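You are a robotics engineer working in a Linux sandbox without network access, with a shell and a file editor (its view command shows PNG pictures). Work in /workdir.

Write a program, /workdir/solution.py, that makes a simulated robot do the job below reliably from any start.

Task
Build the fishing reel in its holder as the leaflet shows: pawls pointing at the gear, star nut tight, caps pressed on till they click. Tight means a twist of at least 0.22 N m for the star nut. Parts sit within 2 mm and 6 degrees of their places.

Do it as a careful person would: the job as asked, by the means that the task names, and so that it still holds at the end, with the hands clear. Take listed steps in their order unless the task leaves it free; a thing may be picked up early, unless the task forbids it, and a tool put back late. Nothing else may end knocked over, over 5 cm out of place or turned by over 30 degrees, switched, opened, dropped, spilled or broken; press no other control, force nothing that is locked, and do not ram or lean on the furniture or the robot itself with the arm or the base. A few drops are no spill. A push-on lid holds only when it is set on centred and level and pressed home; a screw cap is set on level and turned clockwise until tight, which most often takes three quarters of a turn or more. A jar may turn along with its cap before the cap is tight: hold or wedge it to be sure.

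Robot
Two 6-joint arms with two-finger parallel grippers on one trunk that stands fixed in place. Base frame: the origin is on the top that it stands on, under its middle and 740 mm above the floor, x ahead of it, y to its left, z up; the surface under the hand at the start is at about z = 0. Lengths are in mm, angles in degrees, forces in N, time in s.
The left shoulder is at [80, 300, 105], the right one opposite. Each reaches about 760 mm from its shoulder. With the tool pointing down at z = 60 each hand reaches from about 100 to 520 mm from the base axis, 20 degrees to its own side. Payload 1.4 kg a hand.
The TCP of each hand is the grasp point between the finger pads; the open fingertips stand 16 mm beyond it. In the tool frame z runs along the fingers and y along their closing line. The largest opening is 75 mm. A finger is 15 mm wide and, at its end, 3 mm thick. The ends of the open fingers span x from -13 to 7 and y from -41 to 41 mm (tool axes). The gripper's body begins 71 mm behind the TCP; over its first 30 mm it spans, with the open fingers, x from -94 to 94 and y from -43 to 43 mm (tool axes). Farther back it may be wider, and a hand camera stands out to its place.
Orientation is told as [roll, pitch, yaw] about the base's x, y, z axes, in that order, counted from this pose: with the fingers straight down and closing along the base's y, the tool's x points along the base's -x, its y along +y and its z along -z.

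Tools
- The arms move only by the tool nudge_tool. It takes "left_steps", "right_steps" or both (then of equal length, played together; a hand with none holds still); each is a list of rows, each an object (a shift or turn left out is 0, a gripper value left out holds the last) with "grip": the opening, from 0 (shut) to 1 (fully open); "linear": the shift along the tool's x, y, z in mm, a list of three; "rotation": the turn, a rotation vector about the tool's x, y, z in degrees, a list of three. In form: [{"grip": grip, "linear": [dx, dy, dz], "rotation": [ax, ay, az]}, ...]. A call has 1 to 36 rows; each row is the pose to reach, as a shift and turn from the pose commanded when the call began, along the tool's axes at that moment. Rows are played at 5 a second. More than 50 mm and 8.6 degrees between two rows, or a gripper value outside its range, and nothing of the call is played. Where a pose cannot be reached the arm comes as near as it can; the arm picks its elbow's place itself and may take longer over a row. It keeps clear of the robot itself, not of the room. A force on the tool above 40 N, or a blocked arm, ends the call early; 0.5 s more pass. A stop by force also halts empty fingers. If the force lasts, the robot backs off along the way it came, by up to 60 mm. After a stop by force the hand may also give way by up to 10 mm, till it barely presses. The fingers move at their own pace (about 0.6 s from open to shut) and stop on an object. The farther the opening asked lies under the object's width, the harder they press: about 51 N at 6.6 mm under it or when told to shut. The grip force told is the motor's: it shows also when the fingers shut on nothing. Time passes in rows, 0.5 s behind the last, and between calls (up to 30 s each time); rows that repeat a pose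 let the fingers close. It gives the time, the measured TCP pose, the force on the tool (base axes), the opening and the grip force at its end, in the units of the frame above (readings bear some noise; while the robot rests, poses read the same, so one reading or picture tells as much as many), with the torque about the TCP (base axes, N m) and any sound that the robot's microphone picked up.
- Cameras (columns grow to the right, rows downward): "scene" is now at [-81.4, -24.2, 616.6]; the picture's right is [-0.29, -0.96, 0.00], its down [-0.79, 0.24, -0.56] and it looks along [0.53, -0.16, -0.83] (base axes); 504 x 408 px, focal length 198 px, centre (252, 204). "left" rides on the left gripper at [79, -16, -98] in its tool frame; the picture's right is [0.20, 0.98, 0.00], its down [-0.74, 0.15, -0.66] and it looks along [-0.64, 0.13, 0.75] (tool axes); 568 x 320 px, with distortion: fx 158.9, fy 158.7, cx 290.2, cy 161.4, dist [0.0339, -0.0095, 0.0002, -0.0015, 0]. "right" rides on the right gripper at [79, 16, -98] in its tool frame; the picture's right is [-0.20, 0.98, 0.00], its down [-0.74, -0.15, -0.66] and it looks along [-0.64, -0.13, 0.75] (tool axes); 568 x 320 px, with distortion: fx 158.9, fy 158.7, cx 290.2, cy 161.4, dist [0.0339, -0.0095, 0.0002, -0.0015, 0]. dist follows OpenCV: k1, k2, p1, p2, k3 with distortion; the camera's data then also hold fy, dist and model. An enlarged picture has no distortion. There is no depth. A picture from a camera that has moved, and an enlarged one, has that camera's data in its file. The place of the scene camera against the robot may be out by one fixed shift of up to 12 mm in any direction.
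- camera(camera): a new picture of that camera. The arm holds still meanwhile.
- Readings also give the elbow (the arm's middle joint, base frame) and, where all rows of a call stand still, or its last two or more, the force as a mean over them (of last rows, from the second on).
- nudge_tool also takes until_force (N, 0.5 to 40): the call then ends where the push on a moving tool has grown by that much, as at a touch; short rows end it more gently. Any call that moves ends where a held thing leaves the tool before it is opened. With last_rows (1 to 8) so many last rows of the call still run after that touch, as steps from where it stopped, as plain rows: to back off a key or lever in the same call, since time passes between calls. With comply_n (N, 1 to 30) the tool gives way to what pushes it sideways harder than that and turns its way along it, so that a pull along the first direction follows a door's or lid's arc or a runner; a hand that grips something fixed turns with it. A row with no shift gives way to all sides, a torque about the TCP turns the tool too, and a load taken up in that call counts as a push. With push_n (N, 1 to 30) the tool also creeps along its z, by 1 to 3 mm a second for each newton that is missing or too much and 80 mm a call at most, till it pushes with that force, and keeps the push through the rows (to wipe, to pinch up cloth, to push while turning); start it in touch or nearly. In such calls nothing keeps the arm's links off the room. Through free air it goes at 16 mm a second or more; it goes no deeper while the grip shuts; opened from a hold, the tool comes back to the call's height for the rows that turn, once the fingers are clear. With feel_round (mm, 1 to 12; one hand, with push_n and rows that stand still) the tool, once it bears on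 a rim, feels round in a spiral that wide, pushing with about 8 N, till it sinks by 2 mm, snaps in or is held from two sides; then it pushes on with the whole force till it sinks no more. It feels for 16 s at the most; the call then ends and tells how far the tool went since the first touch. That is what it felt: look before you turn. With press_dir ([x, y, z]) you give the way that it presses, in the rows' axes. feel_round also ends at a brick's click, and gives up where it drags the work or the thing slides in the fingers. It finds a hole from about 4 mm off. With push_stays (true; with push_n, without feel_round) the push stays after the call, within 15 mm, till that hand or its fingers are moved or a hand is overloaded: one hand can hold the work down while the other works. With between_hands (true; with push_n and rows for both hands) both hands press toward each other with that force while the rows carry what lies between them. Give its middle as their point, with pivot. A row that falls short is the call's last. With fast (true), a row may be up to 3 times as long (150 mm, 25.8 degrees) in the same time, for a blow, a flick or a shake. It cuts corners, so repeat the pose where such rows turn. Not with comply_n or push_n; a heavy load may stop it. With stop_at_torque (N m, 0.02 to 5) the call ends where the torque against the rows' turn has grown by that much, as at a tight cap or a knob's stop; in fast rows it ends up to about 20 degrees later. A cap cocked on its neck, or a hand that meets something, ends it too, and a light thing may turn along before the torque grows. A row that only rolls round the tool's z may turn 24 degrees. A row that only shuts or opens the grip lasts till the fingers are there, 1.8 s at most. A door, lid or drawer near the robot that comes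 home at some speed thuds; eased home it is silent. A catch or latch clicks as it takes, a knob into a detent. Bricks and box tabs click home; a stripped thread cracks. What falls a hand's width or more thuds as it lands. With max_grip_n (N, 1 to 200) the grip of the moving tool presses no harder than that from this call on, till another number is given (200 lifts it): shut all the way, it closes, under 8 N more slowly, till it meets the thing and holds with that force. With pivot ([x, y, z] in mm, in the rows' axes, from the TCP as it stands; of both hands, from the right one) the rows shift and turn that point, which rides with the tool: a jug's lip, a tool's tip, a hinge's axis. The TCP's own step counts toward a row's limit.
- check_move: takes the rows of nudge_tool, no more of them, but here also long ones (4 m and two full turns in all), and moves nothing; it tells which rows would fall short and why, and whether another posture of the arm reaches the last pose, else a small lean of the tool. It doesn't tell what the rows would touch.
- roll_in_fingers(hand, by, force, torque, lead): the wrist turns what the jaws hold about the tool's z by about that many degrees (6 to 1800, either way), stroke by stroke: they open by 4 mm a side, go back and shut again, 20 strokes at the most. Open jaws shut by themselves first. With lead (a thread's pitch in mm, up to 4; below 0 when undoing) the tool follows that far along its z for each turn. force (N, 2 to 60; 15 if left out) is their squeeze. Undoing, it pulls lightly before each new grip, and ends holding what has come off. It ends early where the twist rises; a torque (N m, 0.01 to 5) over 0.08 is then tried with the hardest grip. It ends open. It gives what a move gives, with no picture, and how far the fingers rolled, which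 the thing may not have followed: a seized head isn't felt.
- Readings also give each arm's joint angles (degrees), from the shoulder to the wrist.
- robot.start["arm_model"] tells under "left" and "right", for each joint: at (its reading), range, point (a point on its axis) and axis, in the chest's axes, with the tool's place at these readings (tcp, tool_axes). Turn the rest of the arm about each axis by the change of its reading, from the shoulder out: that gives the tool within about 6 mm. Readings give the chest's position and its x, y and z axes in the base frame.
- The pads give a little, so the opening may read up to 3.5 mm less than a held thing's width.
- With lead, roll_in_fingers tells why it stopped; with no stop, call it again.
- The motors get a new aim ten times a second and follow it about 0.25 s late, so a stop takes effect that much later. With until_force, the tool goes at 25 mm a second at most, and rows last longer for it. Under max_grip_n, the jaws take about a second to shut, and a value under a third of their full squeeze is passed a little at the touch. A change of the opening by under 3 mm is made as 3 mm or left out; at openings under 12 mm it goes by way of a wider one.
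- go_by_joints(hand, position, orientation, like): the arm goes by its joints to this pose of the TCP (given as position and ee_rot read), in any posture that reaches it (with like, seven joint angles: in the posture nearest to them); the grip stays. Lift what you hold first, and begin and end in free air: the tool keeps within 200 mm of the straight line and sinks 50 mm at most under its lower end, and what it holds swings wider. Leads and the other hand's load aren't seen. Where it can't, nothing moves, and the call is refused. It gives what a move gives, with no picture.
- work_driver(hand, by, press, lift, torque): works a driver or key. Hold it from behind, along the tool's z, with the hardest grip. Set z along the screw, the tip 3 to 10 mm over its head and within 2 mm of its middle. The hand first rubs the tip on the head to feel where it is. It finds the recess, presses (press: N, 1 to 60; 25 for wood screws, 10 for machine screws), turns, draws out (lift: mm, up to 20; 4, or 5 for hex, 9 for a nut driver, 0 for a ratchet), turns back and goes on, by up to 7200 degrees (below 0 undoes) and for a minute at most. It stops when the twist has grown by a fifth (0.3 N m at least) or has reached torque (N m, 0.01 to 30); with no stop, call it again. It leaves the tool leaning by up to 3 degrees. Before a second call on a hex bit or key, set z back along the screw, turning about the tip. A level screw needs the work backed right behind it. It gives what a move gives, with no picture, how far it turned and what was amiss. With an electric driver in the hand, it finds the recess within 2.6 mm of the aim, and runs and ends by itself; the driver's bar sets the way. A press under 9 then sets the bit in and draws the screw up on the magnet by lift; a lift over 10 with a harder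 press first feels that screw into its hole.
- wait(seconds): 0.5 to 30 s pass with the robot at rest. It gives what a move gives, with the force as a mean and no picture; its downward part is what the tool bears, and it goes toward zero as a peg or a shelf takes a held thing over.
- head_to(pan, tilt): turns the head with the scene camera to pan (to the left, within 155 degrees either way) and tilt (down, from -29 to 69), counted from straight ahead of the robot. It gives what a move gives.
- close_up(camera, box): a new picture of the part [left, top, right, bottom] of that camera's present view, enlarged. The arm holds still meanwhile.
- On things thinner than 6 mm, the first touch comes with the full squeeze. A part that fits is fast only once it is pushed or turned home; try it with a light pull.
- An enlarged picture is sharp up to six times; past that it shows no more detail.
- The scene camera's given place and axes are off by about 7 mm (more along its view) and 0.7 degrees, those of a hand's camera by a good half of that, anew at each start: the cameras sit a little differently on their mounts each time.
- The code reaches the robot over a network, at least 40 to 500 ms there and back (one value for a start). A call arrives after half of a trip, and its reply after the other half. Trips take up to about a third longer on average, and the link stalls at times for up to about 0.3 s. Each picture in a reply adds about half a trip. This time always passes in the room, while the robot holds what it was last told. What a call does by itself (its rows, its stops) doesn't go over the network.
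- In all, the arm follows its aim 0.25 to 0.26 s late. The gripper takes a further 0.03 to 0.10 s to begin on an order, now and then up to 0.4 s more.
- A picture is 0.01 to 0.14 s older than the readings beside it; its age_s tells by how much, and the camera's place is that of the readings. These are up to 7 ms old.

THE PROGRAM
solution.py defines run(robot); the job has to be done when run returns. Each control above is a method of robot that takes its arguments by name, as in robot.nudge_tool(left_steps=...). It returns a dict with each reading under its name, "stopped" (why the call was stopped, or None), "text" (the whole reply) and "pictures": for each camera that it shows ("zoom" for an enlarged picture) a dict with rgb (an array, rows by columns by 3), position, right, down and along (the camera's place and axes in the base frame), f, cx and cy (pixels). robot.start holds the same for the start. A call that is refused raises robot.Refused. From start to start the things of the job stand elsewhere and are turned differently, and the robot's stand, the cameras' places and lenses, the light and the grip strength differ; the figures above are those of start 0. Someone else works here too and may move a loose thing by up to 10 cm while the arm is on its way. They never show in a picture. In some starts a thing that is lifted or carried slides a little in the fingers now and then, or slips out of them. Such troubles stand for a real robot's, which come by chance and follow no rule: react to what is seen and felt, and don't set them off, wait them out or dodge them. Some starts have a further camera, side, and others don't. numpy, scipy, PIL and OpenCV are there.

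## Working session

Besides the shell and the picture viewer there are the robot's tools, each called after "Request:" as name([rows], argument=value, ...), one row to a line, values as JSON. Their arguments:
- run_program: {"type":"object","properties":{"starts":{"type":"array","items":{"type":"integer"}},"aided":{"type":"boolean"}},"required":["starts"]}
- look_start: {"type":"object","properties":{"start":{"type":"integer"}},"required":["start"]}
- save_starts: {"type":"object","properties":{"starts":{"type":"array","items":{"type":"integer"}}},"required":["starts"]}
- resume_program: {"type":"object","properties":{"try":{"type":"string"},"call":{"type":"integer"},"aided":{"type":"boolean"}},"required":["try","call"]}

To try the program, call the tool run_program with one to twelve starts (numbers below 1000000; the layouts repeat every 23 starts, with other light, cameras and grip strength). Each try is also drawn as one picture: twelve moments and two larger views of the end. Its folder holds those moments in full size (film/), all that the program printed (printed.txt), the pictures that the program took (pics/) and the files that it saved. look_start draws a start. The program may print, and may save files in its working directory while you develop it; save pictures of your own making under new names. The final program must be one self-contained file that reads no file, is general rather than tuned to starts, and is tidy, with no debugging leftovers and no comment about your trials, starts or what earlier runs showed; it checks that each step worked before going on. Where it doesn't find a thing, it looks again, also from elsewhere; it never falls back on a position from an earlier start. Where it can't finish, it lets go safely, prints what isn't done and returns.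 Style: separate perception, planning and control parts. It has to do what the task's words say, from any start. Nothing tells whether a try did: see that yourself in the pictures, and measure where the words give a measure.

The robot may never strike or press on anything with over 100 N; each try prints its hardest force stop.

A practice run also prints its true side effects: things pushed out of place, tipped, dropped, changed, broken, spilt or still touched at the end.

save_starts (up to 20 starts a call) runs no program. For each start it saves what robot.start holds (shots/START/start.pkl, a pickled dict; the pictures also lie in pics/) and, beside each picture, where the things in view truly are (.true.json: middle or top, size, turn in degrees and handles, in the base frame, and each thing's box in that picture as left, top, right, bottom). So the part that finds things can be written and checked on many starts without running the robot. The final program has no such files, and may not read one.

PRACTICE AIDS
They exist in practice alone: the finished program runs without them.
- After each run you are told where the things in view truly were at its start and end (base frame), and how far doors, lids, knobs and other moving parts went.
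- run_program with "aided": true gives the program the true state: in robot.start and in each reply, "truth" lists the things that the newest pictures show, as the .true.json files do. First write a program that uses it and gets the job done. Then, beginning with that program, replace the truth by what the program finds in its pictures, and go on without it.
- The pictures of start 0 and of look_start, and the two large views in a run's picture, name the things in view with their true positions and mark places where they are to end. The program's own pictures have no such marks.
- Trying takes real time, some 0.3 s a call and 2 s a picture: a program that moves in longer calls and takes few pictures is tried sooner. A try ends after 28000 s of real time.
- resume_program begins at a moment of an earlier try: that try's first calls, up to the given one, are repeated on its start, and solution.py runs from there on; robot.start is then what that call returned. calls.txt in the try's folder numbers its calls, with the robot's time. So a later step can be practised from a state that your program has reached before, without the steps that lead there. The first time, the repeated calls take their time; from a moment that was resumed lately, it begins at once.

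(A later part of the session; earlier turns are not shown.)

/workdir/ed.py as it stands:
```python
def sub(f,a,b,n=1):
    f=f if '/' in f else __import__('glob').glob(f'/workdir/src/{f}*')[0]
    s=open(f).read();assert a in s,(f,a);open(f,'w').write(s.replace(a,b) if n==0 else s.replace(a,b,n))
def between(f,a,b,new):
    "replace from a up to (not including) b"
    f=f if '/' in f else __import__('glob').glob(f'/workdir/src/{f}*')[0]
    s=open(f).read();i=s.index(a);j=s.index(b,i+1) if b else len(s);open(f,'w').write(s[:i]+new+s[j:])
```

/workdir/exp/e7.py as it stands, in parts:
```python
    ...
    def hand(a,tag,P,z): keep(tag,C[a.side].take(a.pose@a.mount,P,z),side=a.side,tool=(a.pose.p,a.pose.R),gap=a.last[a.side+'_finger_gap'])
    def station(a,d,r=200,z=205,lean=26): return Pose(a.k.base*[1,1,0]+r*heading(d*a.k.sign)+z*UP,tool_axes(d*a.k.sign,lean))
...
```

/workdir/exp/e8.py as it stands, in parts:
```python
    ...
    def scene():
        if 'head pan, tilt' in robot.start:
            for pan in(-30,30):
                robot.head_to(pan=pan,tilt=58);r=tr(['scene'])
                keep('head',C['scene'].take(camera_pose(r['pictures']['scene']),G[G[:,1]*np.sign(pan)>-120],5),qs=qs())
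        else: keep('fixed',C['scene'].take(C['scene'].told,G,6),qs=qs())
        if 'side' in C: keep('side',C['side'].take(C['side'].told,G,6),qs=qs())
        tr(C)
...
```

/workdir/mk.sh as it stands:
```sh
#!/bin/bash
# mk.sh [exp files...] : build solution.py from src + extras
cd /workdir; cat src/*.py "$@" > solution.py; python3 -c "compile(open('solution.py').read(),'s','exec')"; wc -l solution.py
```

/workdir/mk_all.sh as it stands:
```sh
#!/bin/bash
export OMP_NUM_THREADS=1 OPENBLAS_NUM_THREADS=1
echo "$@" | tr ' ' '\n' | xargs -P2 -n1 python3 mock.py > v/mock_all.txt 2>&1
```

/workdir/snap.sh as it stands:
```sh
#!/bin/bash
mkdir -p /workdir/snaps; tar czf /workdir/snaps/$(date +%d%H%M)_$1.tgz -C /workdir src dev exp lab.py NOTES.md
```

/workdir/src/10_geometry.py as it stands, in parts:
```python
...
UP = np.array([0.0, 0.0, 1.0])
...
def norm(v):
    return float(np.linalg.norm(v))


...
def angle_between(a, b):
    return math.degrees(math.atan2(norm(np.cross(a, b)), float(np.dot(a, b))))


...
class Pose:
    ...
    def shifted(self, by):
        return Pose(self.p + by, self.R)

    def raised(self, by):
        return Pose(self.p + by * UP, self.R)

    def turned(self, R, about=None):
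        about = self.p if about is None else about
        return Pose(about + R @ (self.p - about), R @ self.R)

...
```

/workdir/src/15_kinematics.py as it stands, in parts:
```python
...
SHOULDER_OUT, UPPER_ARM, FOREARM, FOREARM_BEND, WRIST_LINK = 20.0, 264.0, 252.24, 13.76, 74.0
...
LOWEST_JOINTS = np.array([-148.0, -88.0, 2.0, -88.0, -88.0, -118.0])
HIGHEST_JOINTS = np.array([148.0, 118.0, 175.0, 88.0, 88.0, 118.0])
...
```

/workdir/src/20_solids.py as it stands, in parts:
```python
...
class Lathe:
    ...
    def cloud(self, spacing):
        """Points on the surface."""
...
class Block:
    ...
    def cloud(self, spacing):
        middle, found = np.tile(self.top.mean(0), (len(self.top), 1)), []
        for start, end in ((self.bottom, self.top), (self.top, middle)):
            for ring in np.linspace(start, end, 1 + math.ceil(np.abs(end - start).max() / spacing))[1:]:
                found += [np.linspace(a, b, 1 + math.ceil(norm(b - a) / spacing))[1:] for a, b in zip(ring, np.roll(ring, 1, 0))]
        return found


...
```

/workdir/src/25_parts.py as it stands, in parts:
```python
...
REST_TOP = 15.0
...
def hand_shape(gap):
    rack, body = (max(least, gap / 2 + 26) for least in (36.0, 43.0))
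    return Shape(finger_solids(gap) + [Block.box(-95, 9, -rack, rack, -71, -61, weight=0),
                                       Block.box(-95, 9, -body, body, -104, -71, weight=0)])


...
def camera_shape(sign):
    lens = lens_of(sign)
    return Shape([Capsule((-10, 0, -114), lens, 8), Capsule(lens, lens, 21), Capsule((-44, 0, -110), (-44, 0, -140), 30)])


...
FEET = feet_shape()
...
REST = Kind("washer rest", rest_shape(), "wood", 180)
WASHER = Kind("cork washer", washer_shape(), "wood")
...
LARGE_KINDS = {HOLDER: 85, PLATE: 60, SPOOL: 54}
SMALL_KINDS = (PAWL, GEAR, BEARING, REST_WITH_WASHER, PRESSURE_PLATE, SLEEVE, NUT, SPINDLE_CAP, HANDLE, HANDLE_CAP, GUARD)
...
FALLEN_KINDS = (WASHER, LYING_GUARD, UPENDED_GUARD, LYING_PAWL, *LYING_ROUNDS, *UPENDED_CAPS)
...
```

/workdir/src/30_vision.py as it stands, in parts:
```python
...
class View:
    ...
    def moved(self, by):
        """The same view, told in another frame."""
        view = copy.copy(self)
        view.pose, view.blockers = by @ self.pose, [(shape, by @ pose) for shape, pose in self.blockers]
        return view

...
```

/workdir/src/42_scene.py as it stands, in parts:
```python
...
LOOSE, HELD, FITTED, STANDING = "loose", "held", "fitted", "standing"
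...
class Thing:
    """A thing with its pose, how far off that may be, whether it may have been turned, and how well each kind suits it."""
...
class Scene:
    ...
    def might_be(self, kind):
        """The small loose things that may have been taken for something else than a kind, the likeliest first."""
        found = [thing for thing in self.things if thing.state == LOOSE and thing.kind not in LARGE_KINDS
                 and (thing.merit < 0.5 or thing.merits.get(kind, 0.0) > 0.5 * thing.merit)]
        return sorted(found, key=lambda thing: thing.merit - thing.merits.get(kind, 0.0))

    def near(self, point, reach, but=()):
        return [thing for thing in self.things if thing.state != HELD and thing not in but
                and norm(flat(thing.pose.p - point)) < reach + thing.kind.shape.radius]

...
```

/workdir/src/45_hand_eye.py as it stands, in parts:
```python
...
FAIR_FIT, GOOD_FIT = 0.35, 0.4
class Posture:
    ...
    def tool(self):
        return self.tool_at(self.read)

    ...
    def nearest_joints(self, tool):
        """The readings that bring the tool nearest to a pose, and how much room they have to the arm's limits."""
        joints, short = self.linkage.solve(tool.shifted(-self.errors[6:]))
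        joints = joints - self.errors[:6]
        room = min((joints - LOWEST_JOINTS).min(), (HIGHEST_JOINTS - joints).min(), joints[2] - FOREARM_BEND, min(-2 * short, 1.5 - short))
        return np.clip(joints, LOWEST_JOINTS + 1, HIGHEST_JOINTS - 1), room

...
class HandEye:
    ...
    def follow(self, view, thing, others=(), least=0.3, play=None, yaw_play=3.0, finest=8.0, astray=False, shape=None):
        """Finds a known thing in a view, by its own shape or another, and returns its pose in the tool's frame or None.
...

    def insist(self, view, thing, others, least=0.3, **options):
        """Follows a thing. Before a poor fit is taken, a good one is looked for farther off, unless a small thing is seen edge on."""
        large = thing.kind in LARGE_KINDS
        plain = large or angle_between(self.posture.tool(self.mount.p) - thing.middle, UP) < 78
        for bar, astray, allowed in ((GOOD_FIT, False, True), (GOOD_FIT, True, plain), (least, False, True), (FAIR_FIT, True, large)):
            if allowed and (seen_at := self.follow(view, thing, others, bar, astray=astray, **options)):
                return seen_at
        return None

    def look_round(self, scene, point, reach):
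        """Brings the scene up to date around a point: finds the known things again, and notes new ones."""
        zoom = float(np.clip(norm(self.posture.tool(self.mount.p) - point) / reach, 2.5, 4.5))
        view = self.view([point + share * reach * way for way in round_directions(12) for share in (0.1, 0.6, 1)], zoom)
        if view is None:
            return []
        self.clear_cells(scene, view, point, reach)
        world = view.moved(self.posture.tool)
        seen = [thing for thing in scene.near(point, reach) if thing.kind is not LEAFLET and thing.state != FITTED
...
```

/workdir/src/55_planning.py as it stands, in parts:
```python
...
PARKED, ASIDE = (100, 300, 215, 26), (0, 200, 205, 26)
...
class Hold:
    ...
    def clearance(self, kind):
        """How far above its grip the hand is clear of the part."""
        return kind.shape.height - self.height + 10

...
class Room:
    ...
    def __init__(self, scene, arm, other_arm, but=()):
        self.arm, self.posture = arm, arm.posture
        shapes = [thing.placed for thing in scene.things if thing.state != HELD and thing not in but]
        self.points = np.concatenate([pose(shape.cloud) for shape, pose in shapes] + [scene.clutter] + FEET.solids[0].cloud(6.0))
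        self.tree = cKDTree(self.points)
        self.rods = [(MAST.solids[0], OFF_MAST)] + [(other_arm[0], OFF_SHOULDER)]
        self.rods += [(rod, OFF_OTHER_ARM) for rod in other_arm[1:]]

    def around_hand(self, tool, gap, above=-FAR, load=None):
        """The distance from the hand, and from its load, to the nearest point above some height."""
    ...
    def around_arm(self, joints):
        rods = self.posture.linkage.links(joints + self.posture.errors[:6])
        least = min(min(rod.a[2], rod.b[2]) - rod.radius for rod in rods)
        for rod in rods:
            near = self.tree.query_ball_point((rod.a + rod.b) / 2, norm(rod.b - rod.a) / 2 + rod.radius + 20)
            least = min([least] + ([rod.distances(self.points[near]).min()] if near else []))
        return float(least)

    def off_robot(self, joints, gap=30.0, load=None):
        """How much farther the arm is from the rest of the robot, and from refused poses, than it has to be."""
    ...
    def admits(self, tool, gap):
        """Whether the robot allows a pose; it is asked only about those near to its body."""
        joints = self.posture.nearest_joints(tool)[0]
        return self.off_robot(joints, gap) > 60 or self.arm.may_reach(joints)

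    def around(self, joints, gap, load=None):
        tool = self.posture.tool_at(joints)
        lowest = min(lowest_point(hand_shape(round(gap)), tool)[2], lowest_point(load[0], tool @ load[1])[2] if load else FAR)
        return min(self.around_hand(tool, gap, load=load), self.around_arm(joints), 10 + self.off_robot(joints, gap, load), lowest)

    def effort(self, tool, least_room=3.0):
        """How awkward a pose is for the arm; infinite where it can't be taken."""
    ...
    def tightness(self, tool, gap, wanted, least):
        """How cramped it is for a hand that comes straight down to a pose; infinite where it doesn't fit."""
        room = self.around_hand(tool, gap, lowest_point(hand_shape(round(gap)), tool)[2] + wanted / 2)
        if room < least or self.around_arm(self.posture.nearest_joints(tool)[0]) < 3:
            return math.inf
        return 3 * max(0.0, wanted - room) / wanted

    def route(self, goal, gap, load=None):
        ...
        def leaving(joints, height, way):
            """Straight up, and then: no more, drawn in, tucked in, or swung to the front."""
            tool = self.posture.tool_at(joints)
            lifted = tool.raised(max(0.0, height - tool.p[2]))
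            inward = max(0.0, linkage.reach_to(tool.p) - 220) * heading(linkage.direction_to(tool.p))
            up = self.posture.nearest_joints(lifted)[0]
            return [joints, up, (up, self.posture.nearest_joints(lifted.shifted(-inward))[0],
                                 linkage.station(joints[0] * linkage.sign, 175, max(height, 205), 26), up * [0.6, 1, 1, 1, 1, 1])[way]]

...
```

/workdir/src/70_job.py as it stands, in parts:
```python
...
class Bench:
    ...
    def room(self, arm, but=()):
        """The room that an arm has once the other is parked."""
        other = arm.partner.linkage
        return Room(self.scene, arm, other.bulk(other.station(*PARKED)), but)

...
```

```bash
cd /workdir && awk 'length>=128 {print FILENAME": "FNR": "$0}' src/*.py; cat dev/trace.py | head -150
```

```text
src/20_solids.py: 149:                 found += [np.linspace(a, b, 1 + math.ceil(norm(b - a) / spacing))[1:] for a, b in zip(ring, np.roll(ring, 1, 0))]
src/25_parts.py: 140:     return np.concatenate([hand_shape(gap).cloud[::19], np.unique(hand_shape(gap).corners, axis=0), camera_shape(sign).cloud[::2]])
src/25_parts.py: 156:     return Shape([Block(*board, weight=0), Block(*stand, weight=0), Lines(rim - [0, 0.2, 0], True), Lines(1.002 * foot, False)])
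src/25_parts.py: 216: LYING_ROUNDS = (*(Tipped(kind, 90, 180) for kind in (BEARING, SLEEVE, HANDLE)), Tipped(SPINDLE_CAP, 90), Tipped(HANDLE_CAP, 90))
src/42_scene.py: 53:         return SMALL_KINDS + tuple(kind for kind in FALLEN_KINDS if kind.upright in self.lost) + (REST,) * (WASHER in self.lost)
src/42_scene.py: 101:             found = [Thing(part, thing.pose.raised(z), {part: thing.merit}, unsure) for part, z in ((REST, 0), (WASHER, REST_TOP))]
src/45_hand_eye.py: 46:         room = min((joints - LOWEST_JOINTS).min(), (HIGHEST_JOINTS - joints).min(), joints[2] - FOREARM_BEND, min(-2 * short, 1.5 - short))
src/45_hand_eye.py: 141:         """Follows a thing. Before a poor fit is taken, a good one is looked for farther off, unless a small thing is seen edge on."""
src/45_hand_eye.py: 144:         for bar, astray, allowed in ((GOOD_FIT, False, True), (GOOD_FIT, True, plain), (least, False, True), (FAIR_FIT, True, large)):
src/45_hand_eye.py: 217:         view = view.moved(self.posture.tool).around(np.concatenate([place.raised(z)(shape.corners) for z in (-2, rise)]), 5, 5.0)
src/55_planning.py: 113:         self.points = np.concatenate([pose(shape.cloud) for shape, pose in shapes] + [scene.clutter] + FEET.solids[0].cloud(6.0))
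src/55_planning.py: 162:         return min(self.around_hand(tool, gap, load=load), self.around_arm(joints), 10 + self.off_robot(joints, gap, load), lowest)
src/55_planning.py: 192:                                  linkage.station(joints[0] * linkage.sign, 175, max(height, 205), 26), up * [0.6, 1, 1, 1, 1, 1])[way]]
src/55_planning.py: 227:         return [posture.nearest_joints(tool)[0] for tool in (aside, lifted)] + [linkage.station(direction * linkage.sign, *ASIDE[1:])]
src/55_planning.py: 249:             cost = rank + abs(lean - 10) / 12 + room.effort(tool) + 0.3 * room.effort(tool.raised(hold.clearance(thing.kind)), 0.5)
src/55_planning.py: 409:         if room.effort(turned) + room.effort(turned.raised(12), 1.0) == math.inf or room.tightness(turned.raised(8), gap, 5.0, 1.5) == math.inf:
src/55_planning.py: 437:         if min(room.around_hand(tool, gap), room.around_arm(joints), 12 + room.off_robot(joints, gap)) > 22 and room.admits(tool, gap):
src/60_control.py: 230:         """Goes down the line through a pose, pushing the harder the less it sinks, till it sinks no more or there is a click."""
src/70_job.py: 138:             for thing, point in [(thing, thing.middle) for thing in scene.might_be(kind)] + [(None, speck) for speck in specks]:
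src/70_job.py: 356:         loose = [other for other in self.scene.near(thing.pose.p, 260, [thing]) if other.state == LOOSE and other.kind is not WASHER]
src/70_job.py: 509:         found = arm.eye.insist(wide, holder, [thing.placed for thing in seated + built], 0.25, play=holder.unsure / 2, yaw_play=0.5)
# ---- dev tracing ----
import pickle,time,os,traceback
np.set_printoptions(precision=1,suppress=True,linewidth=200)
_T=open('trace.txt','w');_N=[0];_B=[None];_RT=[0]
def T(*a): _T.write(f'{_RT[0]:6.1f} '+' '.join(f'{x:.2f}' if isinstance(x,float) else str(x) for x in a)+'\n');_T.flush()
def _pack(v): return dict(png=cv2.imencode('.jpg',v.rgb[:,:,::-1],[1,96,cv2.IMWRITE_JPEG_SAMPLING_FACTOR,cv2.IMWRITE_JPEG_SAMPLING_FACTOR_444])[1],filled=cv2.imencode('.png',v.filled.astype('u1'))[1],f=v.f,centre=v.centre,pose=(v.pose.p,v.pose.R))
def _shot(tag,view,items,**kw):
    _N[0]+=1;os.makedirs('dbg',exist_ok=True)
    e=_pack(view);e.update(tag=tag,t=_RT[0],items=[(k.name,p.p,p.R) for k,p in items],**kw);pickle.dump(e,open(f'dbg/{_N[0]:04d}.pkl','wb'));return f'#{_N[0]}'
def _things(sc): return [(t.kind.name,t.pose.p,t.pose.R,t.state,t.merit) for t in sc.things]
def _wrap(cls,name):
    def deco(f):
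        old=getattr(cls,name);setattr(cls,name,lambda *a,**k:f(old,*a,**k));return f
    return deco
@_wrap(Posture,'note')
def _(old,s,r): _RT[0]=r['t'];old(s,r)
@_wrap(Arm,'note')
def _(old,s,r):
    old(s,r);x=r['text']
    for l in x.split('\n'):
        if not(l.startswith(('left_','right_','chest','head ','t:','left joints allow','right joints allow')) or not l.strip()): T('  TEXT',l[:260])
    if r['stopped']: T('  STOPPED',r['stopped'])
@_wrap(HandEye,'follow')
def _(old,s,view,thing,others=(),*a,**k):
    t0=s.posture.tool;p0=thing.pose;L=[];g=globals();lo=g['locate']
    g['locate']=lambda *a,**k:(L.append(lo(*a,**k)),L[-1])[1]
    try: f=old(s,view,thing,others,*a,**k)
    finally: g['locate']=lo
    t1=s.posture.tool
    n=_shot('follow',view,[(thing.kind,t0.inverse()@L[0].pose)],gap=s.posture.gap,tool=(t1.p,t1.R),read=s.posture.read,side=s.posture.linkage.side,things=_things(_B[0].scene))
    T('  follow',n,thing.kind.name,'ok' if f else 'FAIL',*(['ASTRAY'] if k.get('astray') else []),L[0].score,int(L[0].count),'tool',t1.p-t0.p,rotation_vector(t1.R@t0.R.T),'thing',(thing.pose.p-p0.p)[:2],round(wrap(thing.pose.yaw-p0.yaw),1));return f
_H=[None]
@_wrap(HandEye,'held')
def _(old,s,view,kind,exp,shift,*a):
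    f=old(s,view,kind,exp,shift,*a)
    if shift is not SLIDING[0]: _H[0]=f;return f
    g=_H[0];w=f.score>max(g.score+.12,.3);b=f if w else g;n=_shot('held',view,[(kind,b.pose)],gap=s.posture.gap)
    T('  held',n,kind.name,b.score,'gap',s.posture.gap,'d',b.pose.p-exp.p,rotation_vector(b.pose.R@exp.R.T),'SLID from' if w else 'wide',(g if w else f).score);return f
@_wrap(HandEye,'calibrate')
def _(old,s): r=old(s);T('calib',r,s.mount.p);return r
@_wrap(HandEye,'look_round')
def _(old,s,sc,*a,**k):
    V=[];ov=s.view;s.view=lambda *a:(V.append(ov(*a)),V[-1])[1]
    try: r=old(s,sc,*a,**k)
    finally: del s.view
    t=s.posture.tool;n=V[0] and _shot('round',V[0],[(x.kind,t.inverse()@x.pose) for x in r],gap=s.posture.gap,tool=(t.p,t.R))
    T(' round',n,[f'{x.kind.name} {x.merit:.2f} {x.pose.p[:2]}' for x in r],'err',s.posture.errors);return r
@_wrap(Scene,'survey')
def _(old,s,v):
    t=time.process_time();old(s,v);n=_shot('survey',v,[],qs={a.side:a.posture.read for a in _B[0].arms});T('survey',n,time.process_time()-t,len(s.things))
@_wrap(Bench,'survey')
def _(old,s): old(s);T('scene',[f'{x.kind.name[:9]} {x.merit:.2f} {x.pose.p[:2].astype(int)}' for x in s.scene.things])
@_wrap(Bench,'__init__')
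def _(old,s,r): _B[0]=s;old(s,r)
@_wrap(Bench,'pick')
def _(old,s,arm,t,g): T('PICK',arm.side,t.kind.name,t.pose.p,'r',int(arm.linkage.reach_to(t.pose.p)),'way',int(wrap(g.way+t.pose.yaw-arm.linkage.direction_to(t.pose.p))),'lean',g.lean,'spare',g.spare);return old(s,arm,t,g)
@_wrap(Builder,'best_plan')
def _(old,s,t,seat,*a):
    r=old(s,t,seat,*a)
    if t in s.scene.things: T(' plan',t.kind.name,r and (r[0].side,round(float(r[1]),1),r[2].lean))
    return r
@_wrap(Bench,'set_down')
def _(old,s,arm,p,*a): T('SET_DOWN',arm.side,p.p);return old(s,arm,p,*a)
@_wrap(Arm,'slide')
def _(old,s,tool,*a,**k):
    d=tool.p-s.tool.p;r=old(s,tool,*a,**k);P=(0,0,16)
    T('   slide',d,'miss',s.tool(P)-tool(P),round(s.tool.turn_to(tool),1),'F',np.array(s.reply[s.side+'_force']),*(['load z',s.load.pose.p[2]] if s.load else ['tip z',lowest_point(hand_shape(20),s.tool)[2]]),*(['push',s.push] if s.push else []));return r
@_wrap(Arm,'travel')
def _(old,s,st,*a,**k): T(' travel',s.side,[s.posture.tool_at(q).p.astype(int).tolist() for q in st]);return old(s,st,*a,**k)
@_wrap(HandEye,'seated')
def _(old,s,kind,place,rise,others):
    V=[];ov=s.view;s.view=lambda *a:(V.append(ov(*a)),V[-1])[1];L=[];g=globals();lo=g['refine'];g['refine']=lambda *a,**k:(L.append(lo(*a,**k)),L[-1])[1]
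    try: b=old(s,kind,place,rise,others)
    finally: del s.view;g['refine']=lo
    t=s.posture.tool;n=V[0] and _shot('measure',V[0],[(kind,t.inverse()@b.pose)],gap=s.posture.gap,tool=(t.p,t.R),things=_things(_B[0].scene));r=place.inverse()@b.pose
    T(' MEASURE',n,kind.name,b.score,int(b.count),r.p,round(r.yaw,1),round(r.tilt,1),'rival',max([f.score for f in L if abs(f.pose.p[2]-b.pose.p[2])>2 and f.count>.3*b.count]+[0.]));return b
@_wrap(Builder,'straighten')
def _(old,s,arm,seat,a): T('TURN',a);return old(s,arm,seat,a)
@_wrap(Bench,'in_the_way')
def _(old,s,arm,t): r=old(s,arm,t);T('DRAG blocker of',t.kind.name,r and r.kind.name);return r
_ps=plan_stroke
def plan_stroke(room,t,*a):
    r=_ps(room,t,*a);T('DRAG',t.kind.name,'r',int(room.posture.linkage.reach_to(t.pose.p)),r and ('lean',int(angle_between(r.tool.axis,-UP)),'q',room.posture.nearest_joints(r.poses(t)[0])[0].astype(int),'style',r.style,'len',int(norm(r.shift))));return r
_bl=best_lie
def best_lie(v,t,o):
    k,f=_bl(v,t,o);n=_shot('lie',v,[(k,f.pose)],was=(t.kind.name,t.pose.p),others=_things(_B[0].scene),bl=[(p.p,p.R) for _,p in v.blockers],truth=_LT[0]);T('LIE',n,t.kind.name,'->',k.name,f.score,f.pose.p,int(f.pose.yaw),'slant',int(angle_between(v.pose.p-f.pose.p,UP)));return k,f
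@_wrap(Bench,'stand_up')
def _(old,s,arm,t,*a): T('STAND_UP',t.kind.name);r=old(s,arm,t,*a);T('STOOD',r,getattr(t.kind,'angle',0));return r
for _k in FALLEN_KINDS[1:]: _k.name+=f' {_k.angle}'+'b'*(_k.turn<0)
_LT=[None]
@_wrap(Builder,'press_home')
def _(old,s,*a): T('PRESS');return old(s,*a)
@_wrap(Arm,'swing')
def _(old,s,t,ab,an,*a,**k):
    r=old(s,t,ab,an,*a,**k)
    if s.load: T('  swing',an,'z',s.load.pose.p[2],'xy',(s.load.pose.p-ab)[:2],'ft',s.twist,'gap',s.gap)
    return r
@_wrap(Posture,'felt')
def _(old,s,p,h): T('  felt',p[2]-h);old(s,p,h)
@_wrap(Arm,'close')
def _(old,s,f): r=old(s,f);T('  closed',s.gap,s.reply[s.side+'_finger_force']);return r
@_wrap(Builder,'fit')
def _(old,s,seat):
    if seat not in s.fitted: pickle.dump(_state(s),open(f'state{SEATS.index(seat)}.pkl','wb'))
    T('==== FIT',SEATS.index(seat),seat.kind.name,'call',s.robot.n,'cpu',int(time.process_time()));return old(s,seat)
def _state(s):
    return dict(things=[(t.kind.name,t.pose.p,t.pose.R,t.state,{k.name:v for k,v in t.merits.items()},t.unsure) for t in s.scene.things],maps=(s.scene.bare,s.scene.foreign,s.scene.searched),n=s.robot.n,
      arms=[(a.aim,a.trail,a.posture.errors,a.posture.covariance,a.eye.mount.p,a.eye.mount.R) for a in s.arms])
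_TR={}
def _truth(tr):
    for t in (tr['things'] if isinstance(tr,dict) else tr):
        key=t['name'];v=(tuple(t.get('centre',t.get('top',()))),t.get('yaw'),*(['tilt',t['tilt']] if t.get('tilt') else []))
        if key not in _TR: _TR[key]=[];_TR.setdefault('first',T('TRUTH0',t) or 1)
        if v not in _TR[key]:
            if _RT[0]>0: T('      TRUTH',key,*v)
            _TR[key].append(v)
class _Robot:
    def __init__(s,r): s._r=r;s.n=0;s.start=r.start;s.Refused=r.Refused
    def __getattr__(s,k):
        f=getattr(s._r,k)
        def g(**kw):
            s.n+=1;r=f(**kw)
            if r.get('truth'): _truth(r['truth']);_LT[0]=r['truth']
            return r
        return g
_print=print
def print(*a): T('PRINT',*a);_print(f'{_RT[0]:.0f}',*a)
_run=run
_RESUME=None
def _resume(robot,k,st):
    r=robot.wait(seconds=0.5);r['pictures']={n:robot.camera(camera=n)['pictures'][n] for n in('scene','left','right')}
    robot.start=r;robot.n+=st['n'];b=Builder(robot);K={k.name:k for k in [*globals().values(),*FALLEN_KINDS] if isinstance(k,Kind)}
    for nm,p,R,state,m,u in st['things']:
        t=Thing(K[nm],Pose(p,R),{K[a]:v for a,v in m.items()},u);t.state=state;t.turned=state==LOOSE or k in(11,12) and nm=='spool';b.scene.things.append(t)
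    b.fitted={seat:min(b.scene.all_of(seat.kind,FITTED),key=lambda t:norm(t.pose.p-b.seat_pose(seat).p)) for seat in SEATS[:k]}
    b.scene.bare,b.scene.foreign,b.scene.searched=st['maps'];b.scene.map_clutter()
    for a,x in zip(b.arms,st['arms']):
        a.aim,a.trail,a.posture.errors,a.posture.covariance=x[:4];a.eye.mount=Pose(*x[4:6])
    _hook(b,k,st)
def _hook(b,k,st):
    try:
        b.fitter=b.arms[1]
        for seat in STEPS[STEPS.index(SEATS[k]):]: b.fit(seat)
    except Stuck as e: print('not done:',e)
    b.finish()
def run(robot):
    try: _resume(_Robot(robot),*_RESUME) if _RESUME else _run(_Robot(robot))
    except Exception: print(traceback.format_exc()[-900:])
    T('END cpu',time.process_time())
```

```bash
cd /workdir && python3 - <<'E'
from ed import *
sub('20',"""                found += [np.linspace(a, b, 1 + math.ceil(norm(b - a) / spacing))[1:] for a, b in zip(ring, np.roll(ring, 1, 0))]""",
"""                found += [np.linspace(a, b, 1 + math.ceil(norm(b - a) / spacing))[1:]
                          for a, b in zip(ring, np.roll(ring, 1, 0))]""")
sub('25',"""    return np.concatenate([hand_shape(gap).cloud[::19], np.unique(hand_shape(gap).corners, axis=0), camera_shape(sign).cloud[::2]])""",
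"""    hand = hand_shape(gap)
    return np.concatenate([hand.cloud[::19], np.unique(hand.corners, axis=0), camera_shape(sign).cloud[::2]])""")
sub('42',"""        return SMALL_KINDS + tuple(kind for kind in FALLEN_KINDS if kind.upright in self.lost) + (REST,) * (WASHER in self.lost)""",
"""        fallen = tuple(kind for kind in FALLEN_KINDS if kind.upright in self.lost)
        return SMALL_KINDS + fallen + (REST,) * (WASHER in self.lost)""")
sub('42',"""            found = [Thing(part, thing.pose.raised(z), {part: thing.merit}, unsure) for part, z in ((REST, 0), (WASHER, REST_TOP))]""",
"""            found = [Thing(part, thing.pose.raised(z), {part: thing.merit}, unsure)
                     for part, z in ((REST, 0), (WASHER, REST_TOP))]""")
sub('45',"""        room = min((joints - LOWEST_JOINTS).min(), (HIGHEST_JOINTS - joints).min(), joints[2] - FOREARM_BEND, min(-2 * short, 1.5 - short))""",
"""        room = min(*(joints - LOWEST_JOINTS), *(HIGHEST_JOINTS - joints), joints[2] - FOREARM_BEND, -2 * short, 1.5 - short)""")
between('45','    def insist(self','    def look_round(self','''    def insist(self, view, thing, others, least=0.3, **options):
        """Follows a thing. Before a poor fit is taken, a good one is looked for farther off, if the thing shows plainly."""
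        large = thing.kind in LARGE_KINDS
        plain = large or angle_between(self.posture.tool(self.mount.p) - thing.middle, UP) < 78
        attempts = (GOOD_FIT, False, True), (GOOD_FIT, True, plain), (least, False, True), (FAIR_FIT, True, large)
        for bar, astray, allowed in attempts:
            if allowed and (seen_at := self.follow(view, thing, others, bar, astray=astray, **options)):
                return seen_at
        return None

''')
sub('45',"""        view = view.moved(self.posture.tool).around(np.concatenate([place.raised(z)(shape.corners) for z in (-2, rise)]), 5, 5.0)""",
"""        corners = np.concatenate([place.raised(z)(shape.corners) for z in (-2, rise)])
        view = view.moved(self.posture.tool).around(corners, 5, 5.0)""")
sub('55',"""        shapes = [thing.placed for thing in scene.things if thing.state != HELD and thing not in but]
        self.points = np.concatenate([pose(shape.cloud) for shape, pose in shapes] + [scene.clutter] + FEET.solids[0].cloud(6.0))""",
"""        clouds = [thing.pose(thing.kind.shape.cloud) for thing in scene.things if thing.state != HELD and thing not in but]
        self.points = np.concatenate(clouds + [scene.clutter] + FEET.solids[0].cloud(6.0))""")
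sub('55',"""        return min(self.around_hand(tool, gap, load=load), self.around_arm(joints), 10 + self.off_robot(joints, gap, load), lowest)""",
"""        off_things = min(self.around_hand(tool, gap, load=load), self.around_arm(joints))
        return min(off_things, 10 + self.off_robot(joints, gap, load), lowest)""")
sub('55',"""            up = self.posture.nearest_joints(lifted)[0]
            return [joints, up, (up, self.posture.nearest_joints(lifted.shifted(-inward))[0],
                                 linkage.station(joints[0] * linkage.sign, 175, max(height, 205), 26), up * [0.6, 1, 1, 1, 1, 1])[way]]""",
"""            up, drawn_in = (self.posture.nearest_joints(pose)[0] for pose in (lifted, lifted.shifted(-inward)))
            tucked_in = linkage.station(joints[0] * linkage.sign, 175, max(height, 205), 26)
            return [joints, up, (up, drawn_in, tucked_in, up * [0.6, 1, 1, 1, 1, 1])[way]]""")
sub('55',"""        return [posture.nearest_joints(tool)[0] for tool in (aside, lifted)] + [linkage.station(direction * linkage.sign, *ASIDE[1:])]""",
"""        drawn_in = linkage.station(direction * linkage.sign, *ASIDE[1:])
        return [posture.nearest_joints(aside)[0], posture.nearest_joints(lifted)[0], drawn_in]""")
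sub('55',"""            cost = rank + abs(lean - 10) / 12 + room.effort(tool) + 0.3 * room.effort(tool.raised(hold.clearance(thing.kind)), 0.5)""",
"""            effort = room.effort(tool) + 0.3 * room.effort(tool.raised(hold.clearance(thing.kind)), 0.5)
            cost = rank + abs(lean - 10) / 12 + effort""")
sub('55',"""        if room.effort(turned) + room.effort(turned.raised(12), 1.0) == math.inf or room.tightness(turned.raised(8), gap, 5.0, 1.5) == math.inf:""",
"""        effort = room.effort(turned) + room.effort(turned.raised(12), 1.0)
        if effort == math.inf or room.tightness(turned.raised(8), gap, 5.0, 1.5) == math.inf:""")
sub('55',"""        if min(room.around_hand(tool, gap), room.around_arm(joints), 12 + room.off_robot(joints, gap)) > 22 and room.admits(tool, gap):""",
"""        free = min(room.around_hand(tool, gap), room.around_arm(joints), 12 + room.off_robot(joints, gap))
        if free > 22 and room.admits(tool, gap):""")
sub('60','"""Goes down the line through a pose, pushing the harder the less it sinks, till it sinks no more or there is a click."""','"""Goes down the line through a pose, pushing the harder the less it sinks, till it sinks no more or it clicks."""')
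sub('70',"""            for thing, point in [(thing, thing.middle) for thing in scene.might_be(kind)] + [(None, speck) for speck in specks]:""",
"""            suspects = [(thing, thing.middle) for thing in scene.might_be(kind)]
            for thing, point in suspects + [(None, speck) for speck in specks]:""")
sub('70',"""        loose = [other for other in self.scene.near(thing.pose.p, 260, [thing]) if other.state == LOOSE and other.kind is not WASHER]""",
"""        near = self.scene.near(thing.pose.p, 260, [thing])
        loose = [other for other in near if other.state == LOOSE and other.kind is not WASHER]""")
sub('70',"""        found = arm.eye.insist(wide, holder, [thing.placed for thing in seated + built], 0.25, play=holder.unsure / 2, yaw_play=0.5)""",
"""        in_front = [thing.placed for thing in seated + built]
        found = arm.eye.insist(wide, holder, in_front, 0.25, play=holder.unsure / 2, yaw_play=0.5)""")
E
./mk.sh dev/trace.py && time ./mk_all.sh 13 7 2 10 4 0; cut -c1-200 v/mock_all.txt | tail -70; ./snap.sh ctx18a
```

```text
3485 solution.py
13 OK holder r [320, 553] grips 11 down pawl handl hi []  cpu 47
7 OK holder r [325, 551] grips 11 down back  pawl gear hi []  cpu 58
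10 OK holder r [306, 605] grips 11 down pawl gear beari handl line  hi []  cpu 50
2 OK holder r [264, 516] grips 13 down pawl spool beari hi []  cpu 62
0 OK holder r [612, 352] grips 11 down spool sleev spind handl hi ['cork washer31']  cpu 51
4 OK holder r [326, 551] grips 11 down back  pawl spind handl hi []  cpu 56
real	2m45.970s
user	5m24.297s
sys	0m0.755s
```

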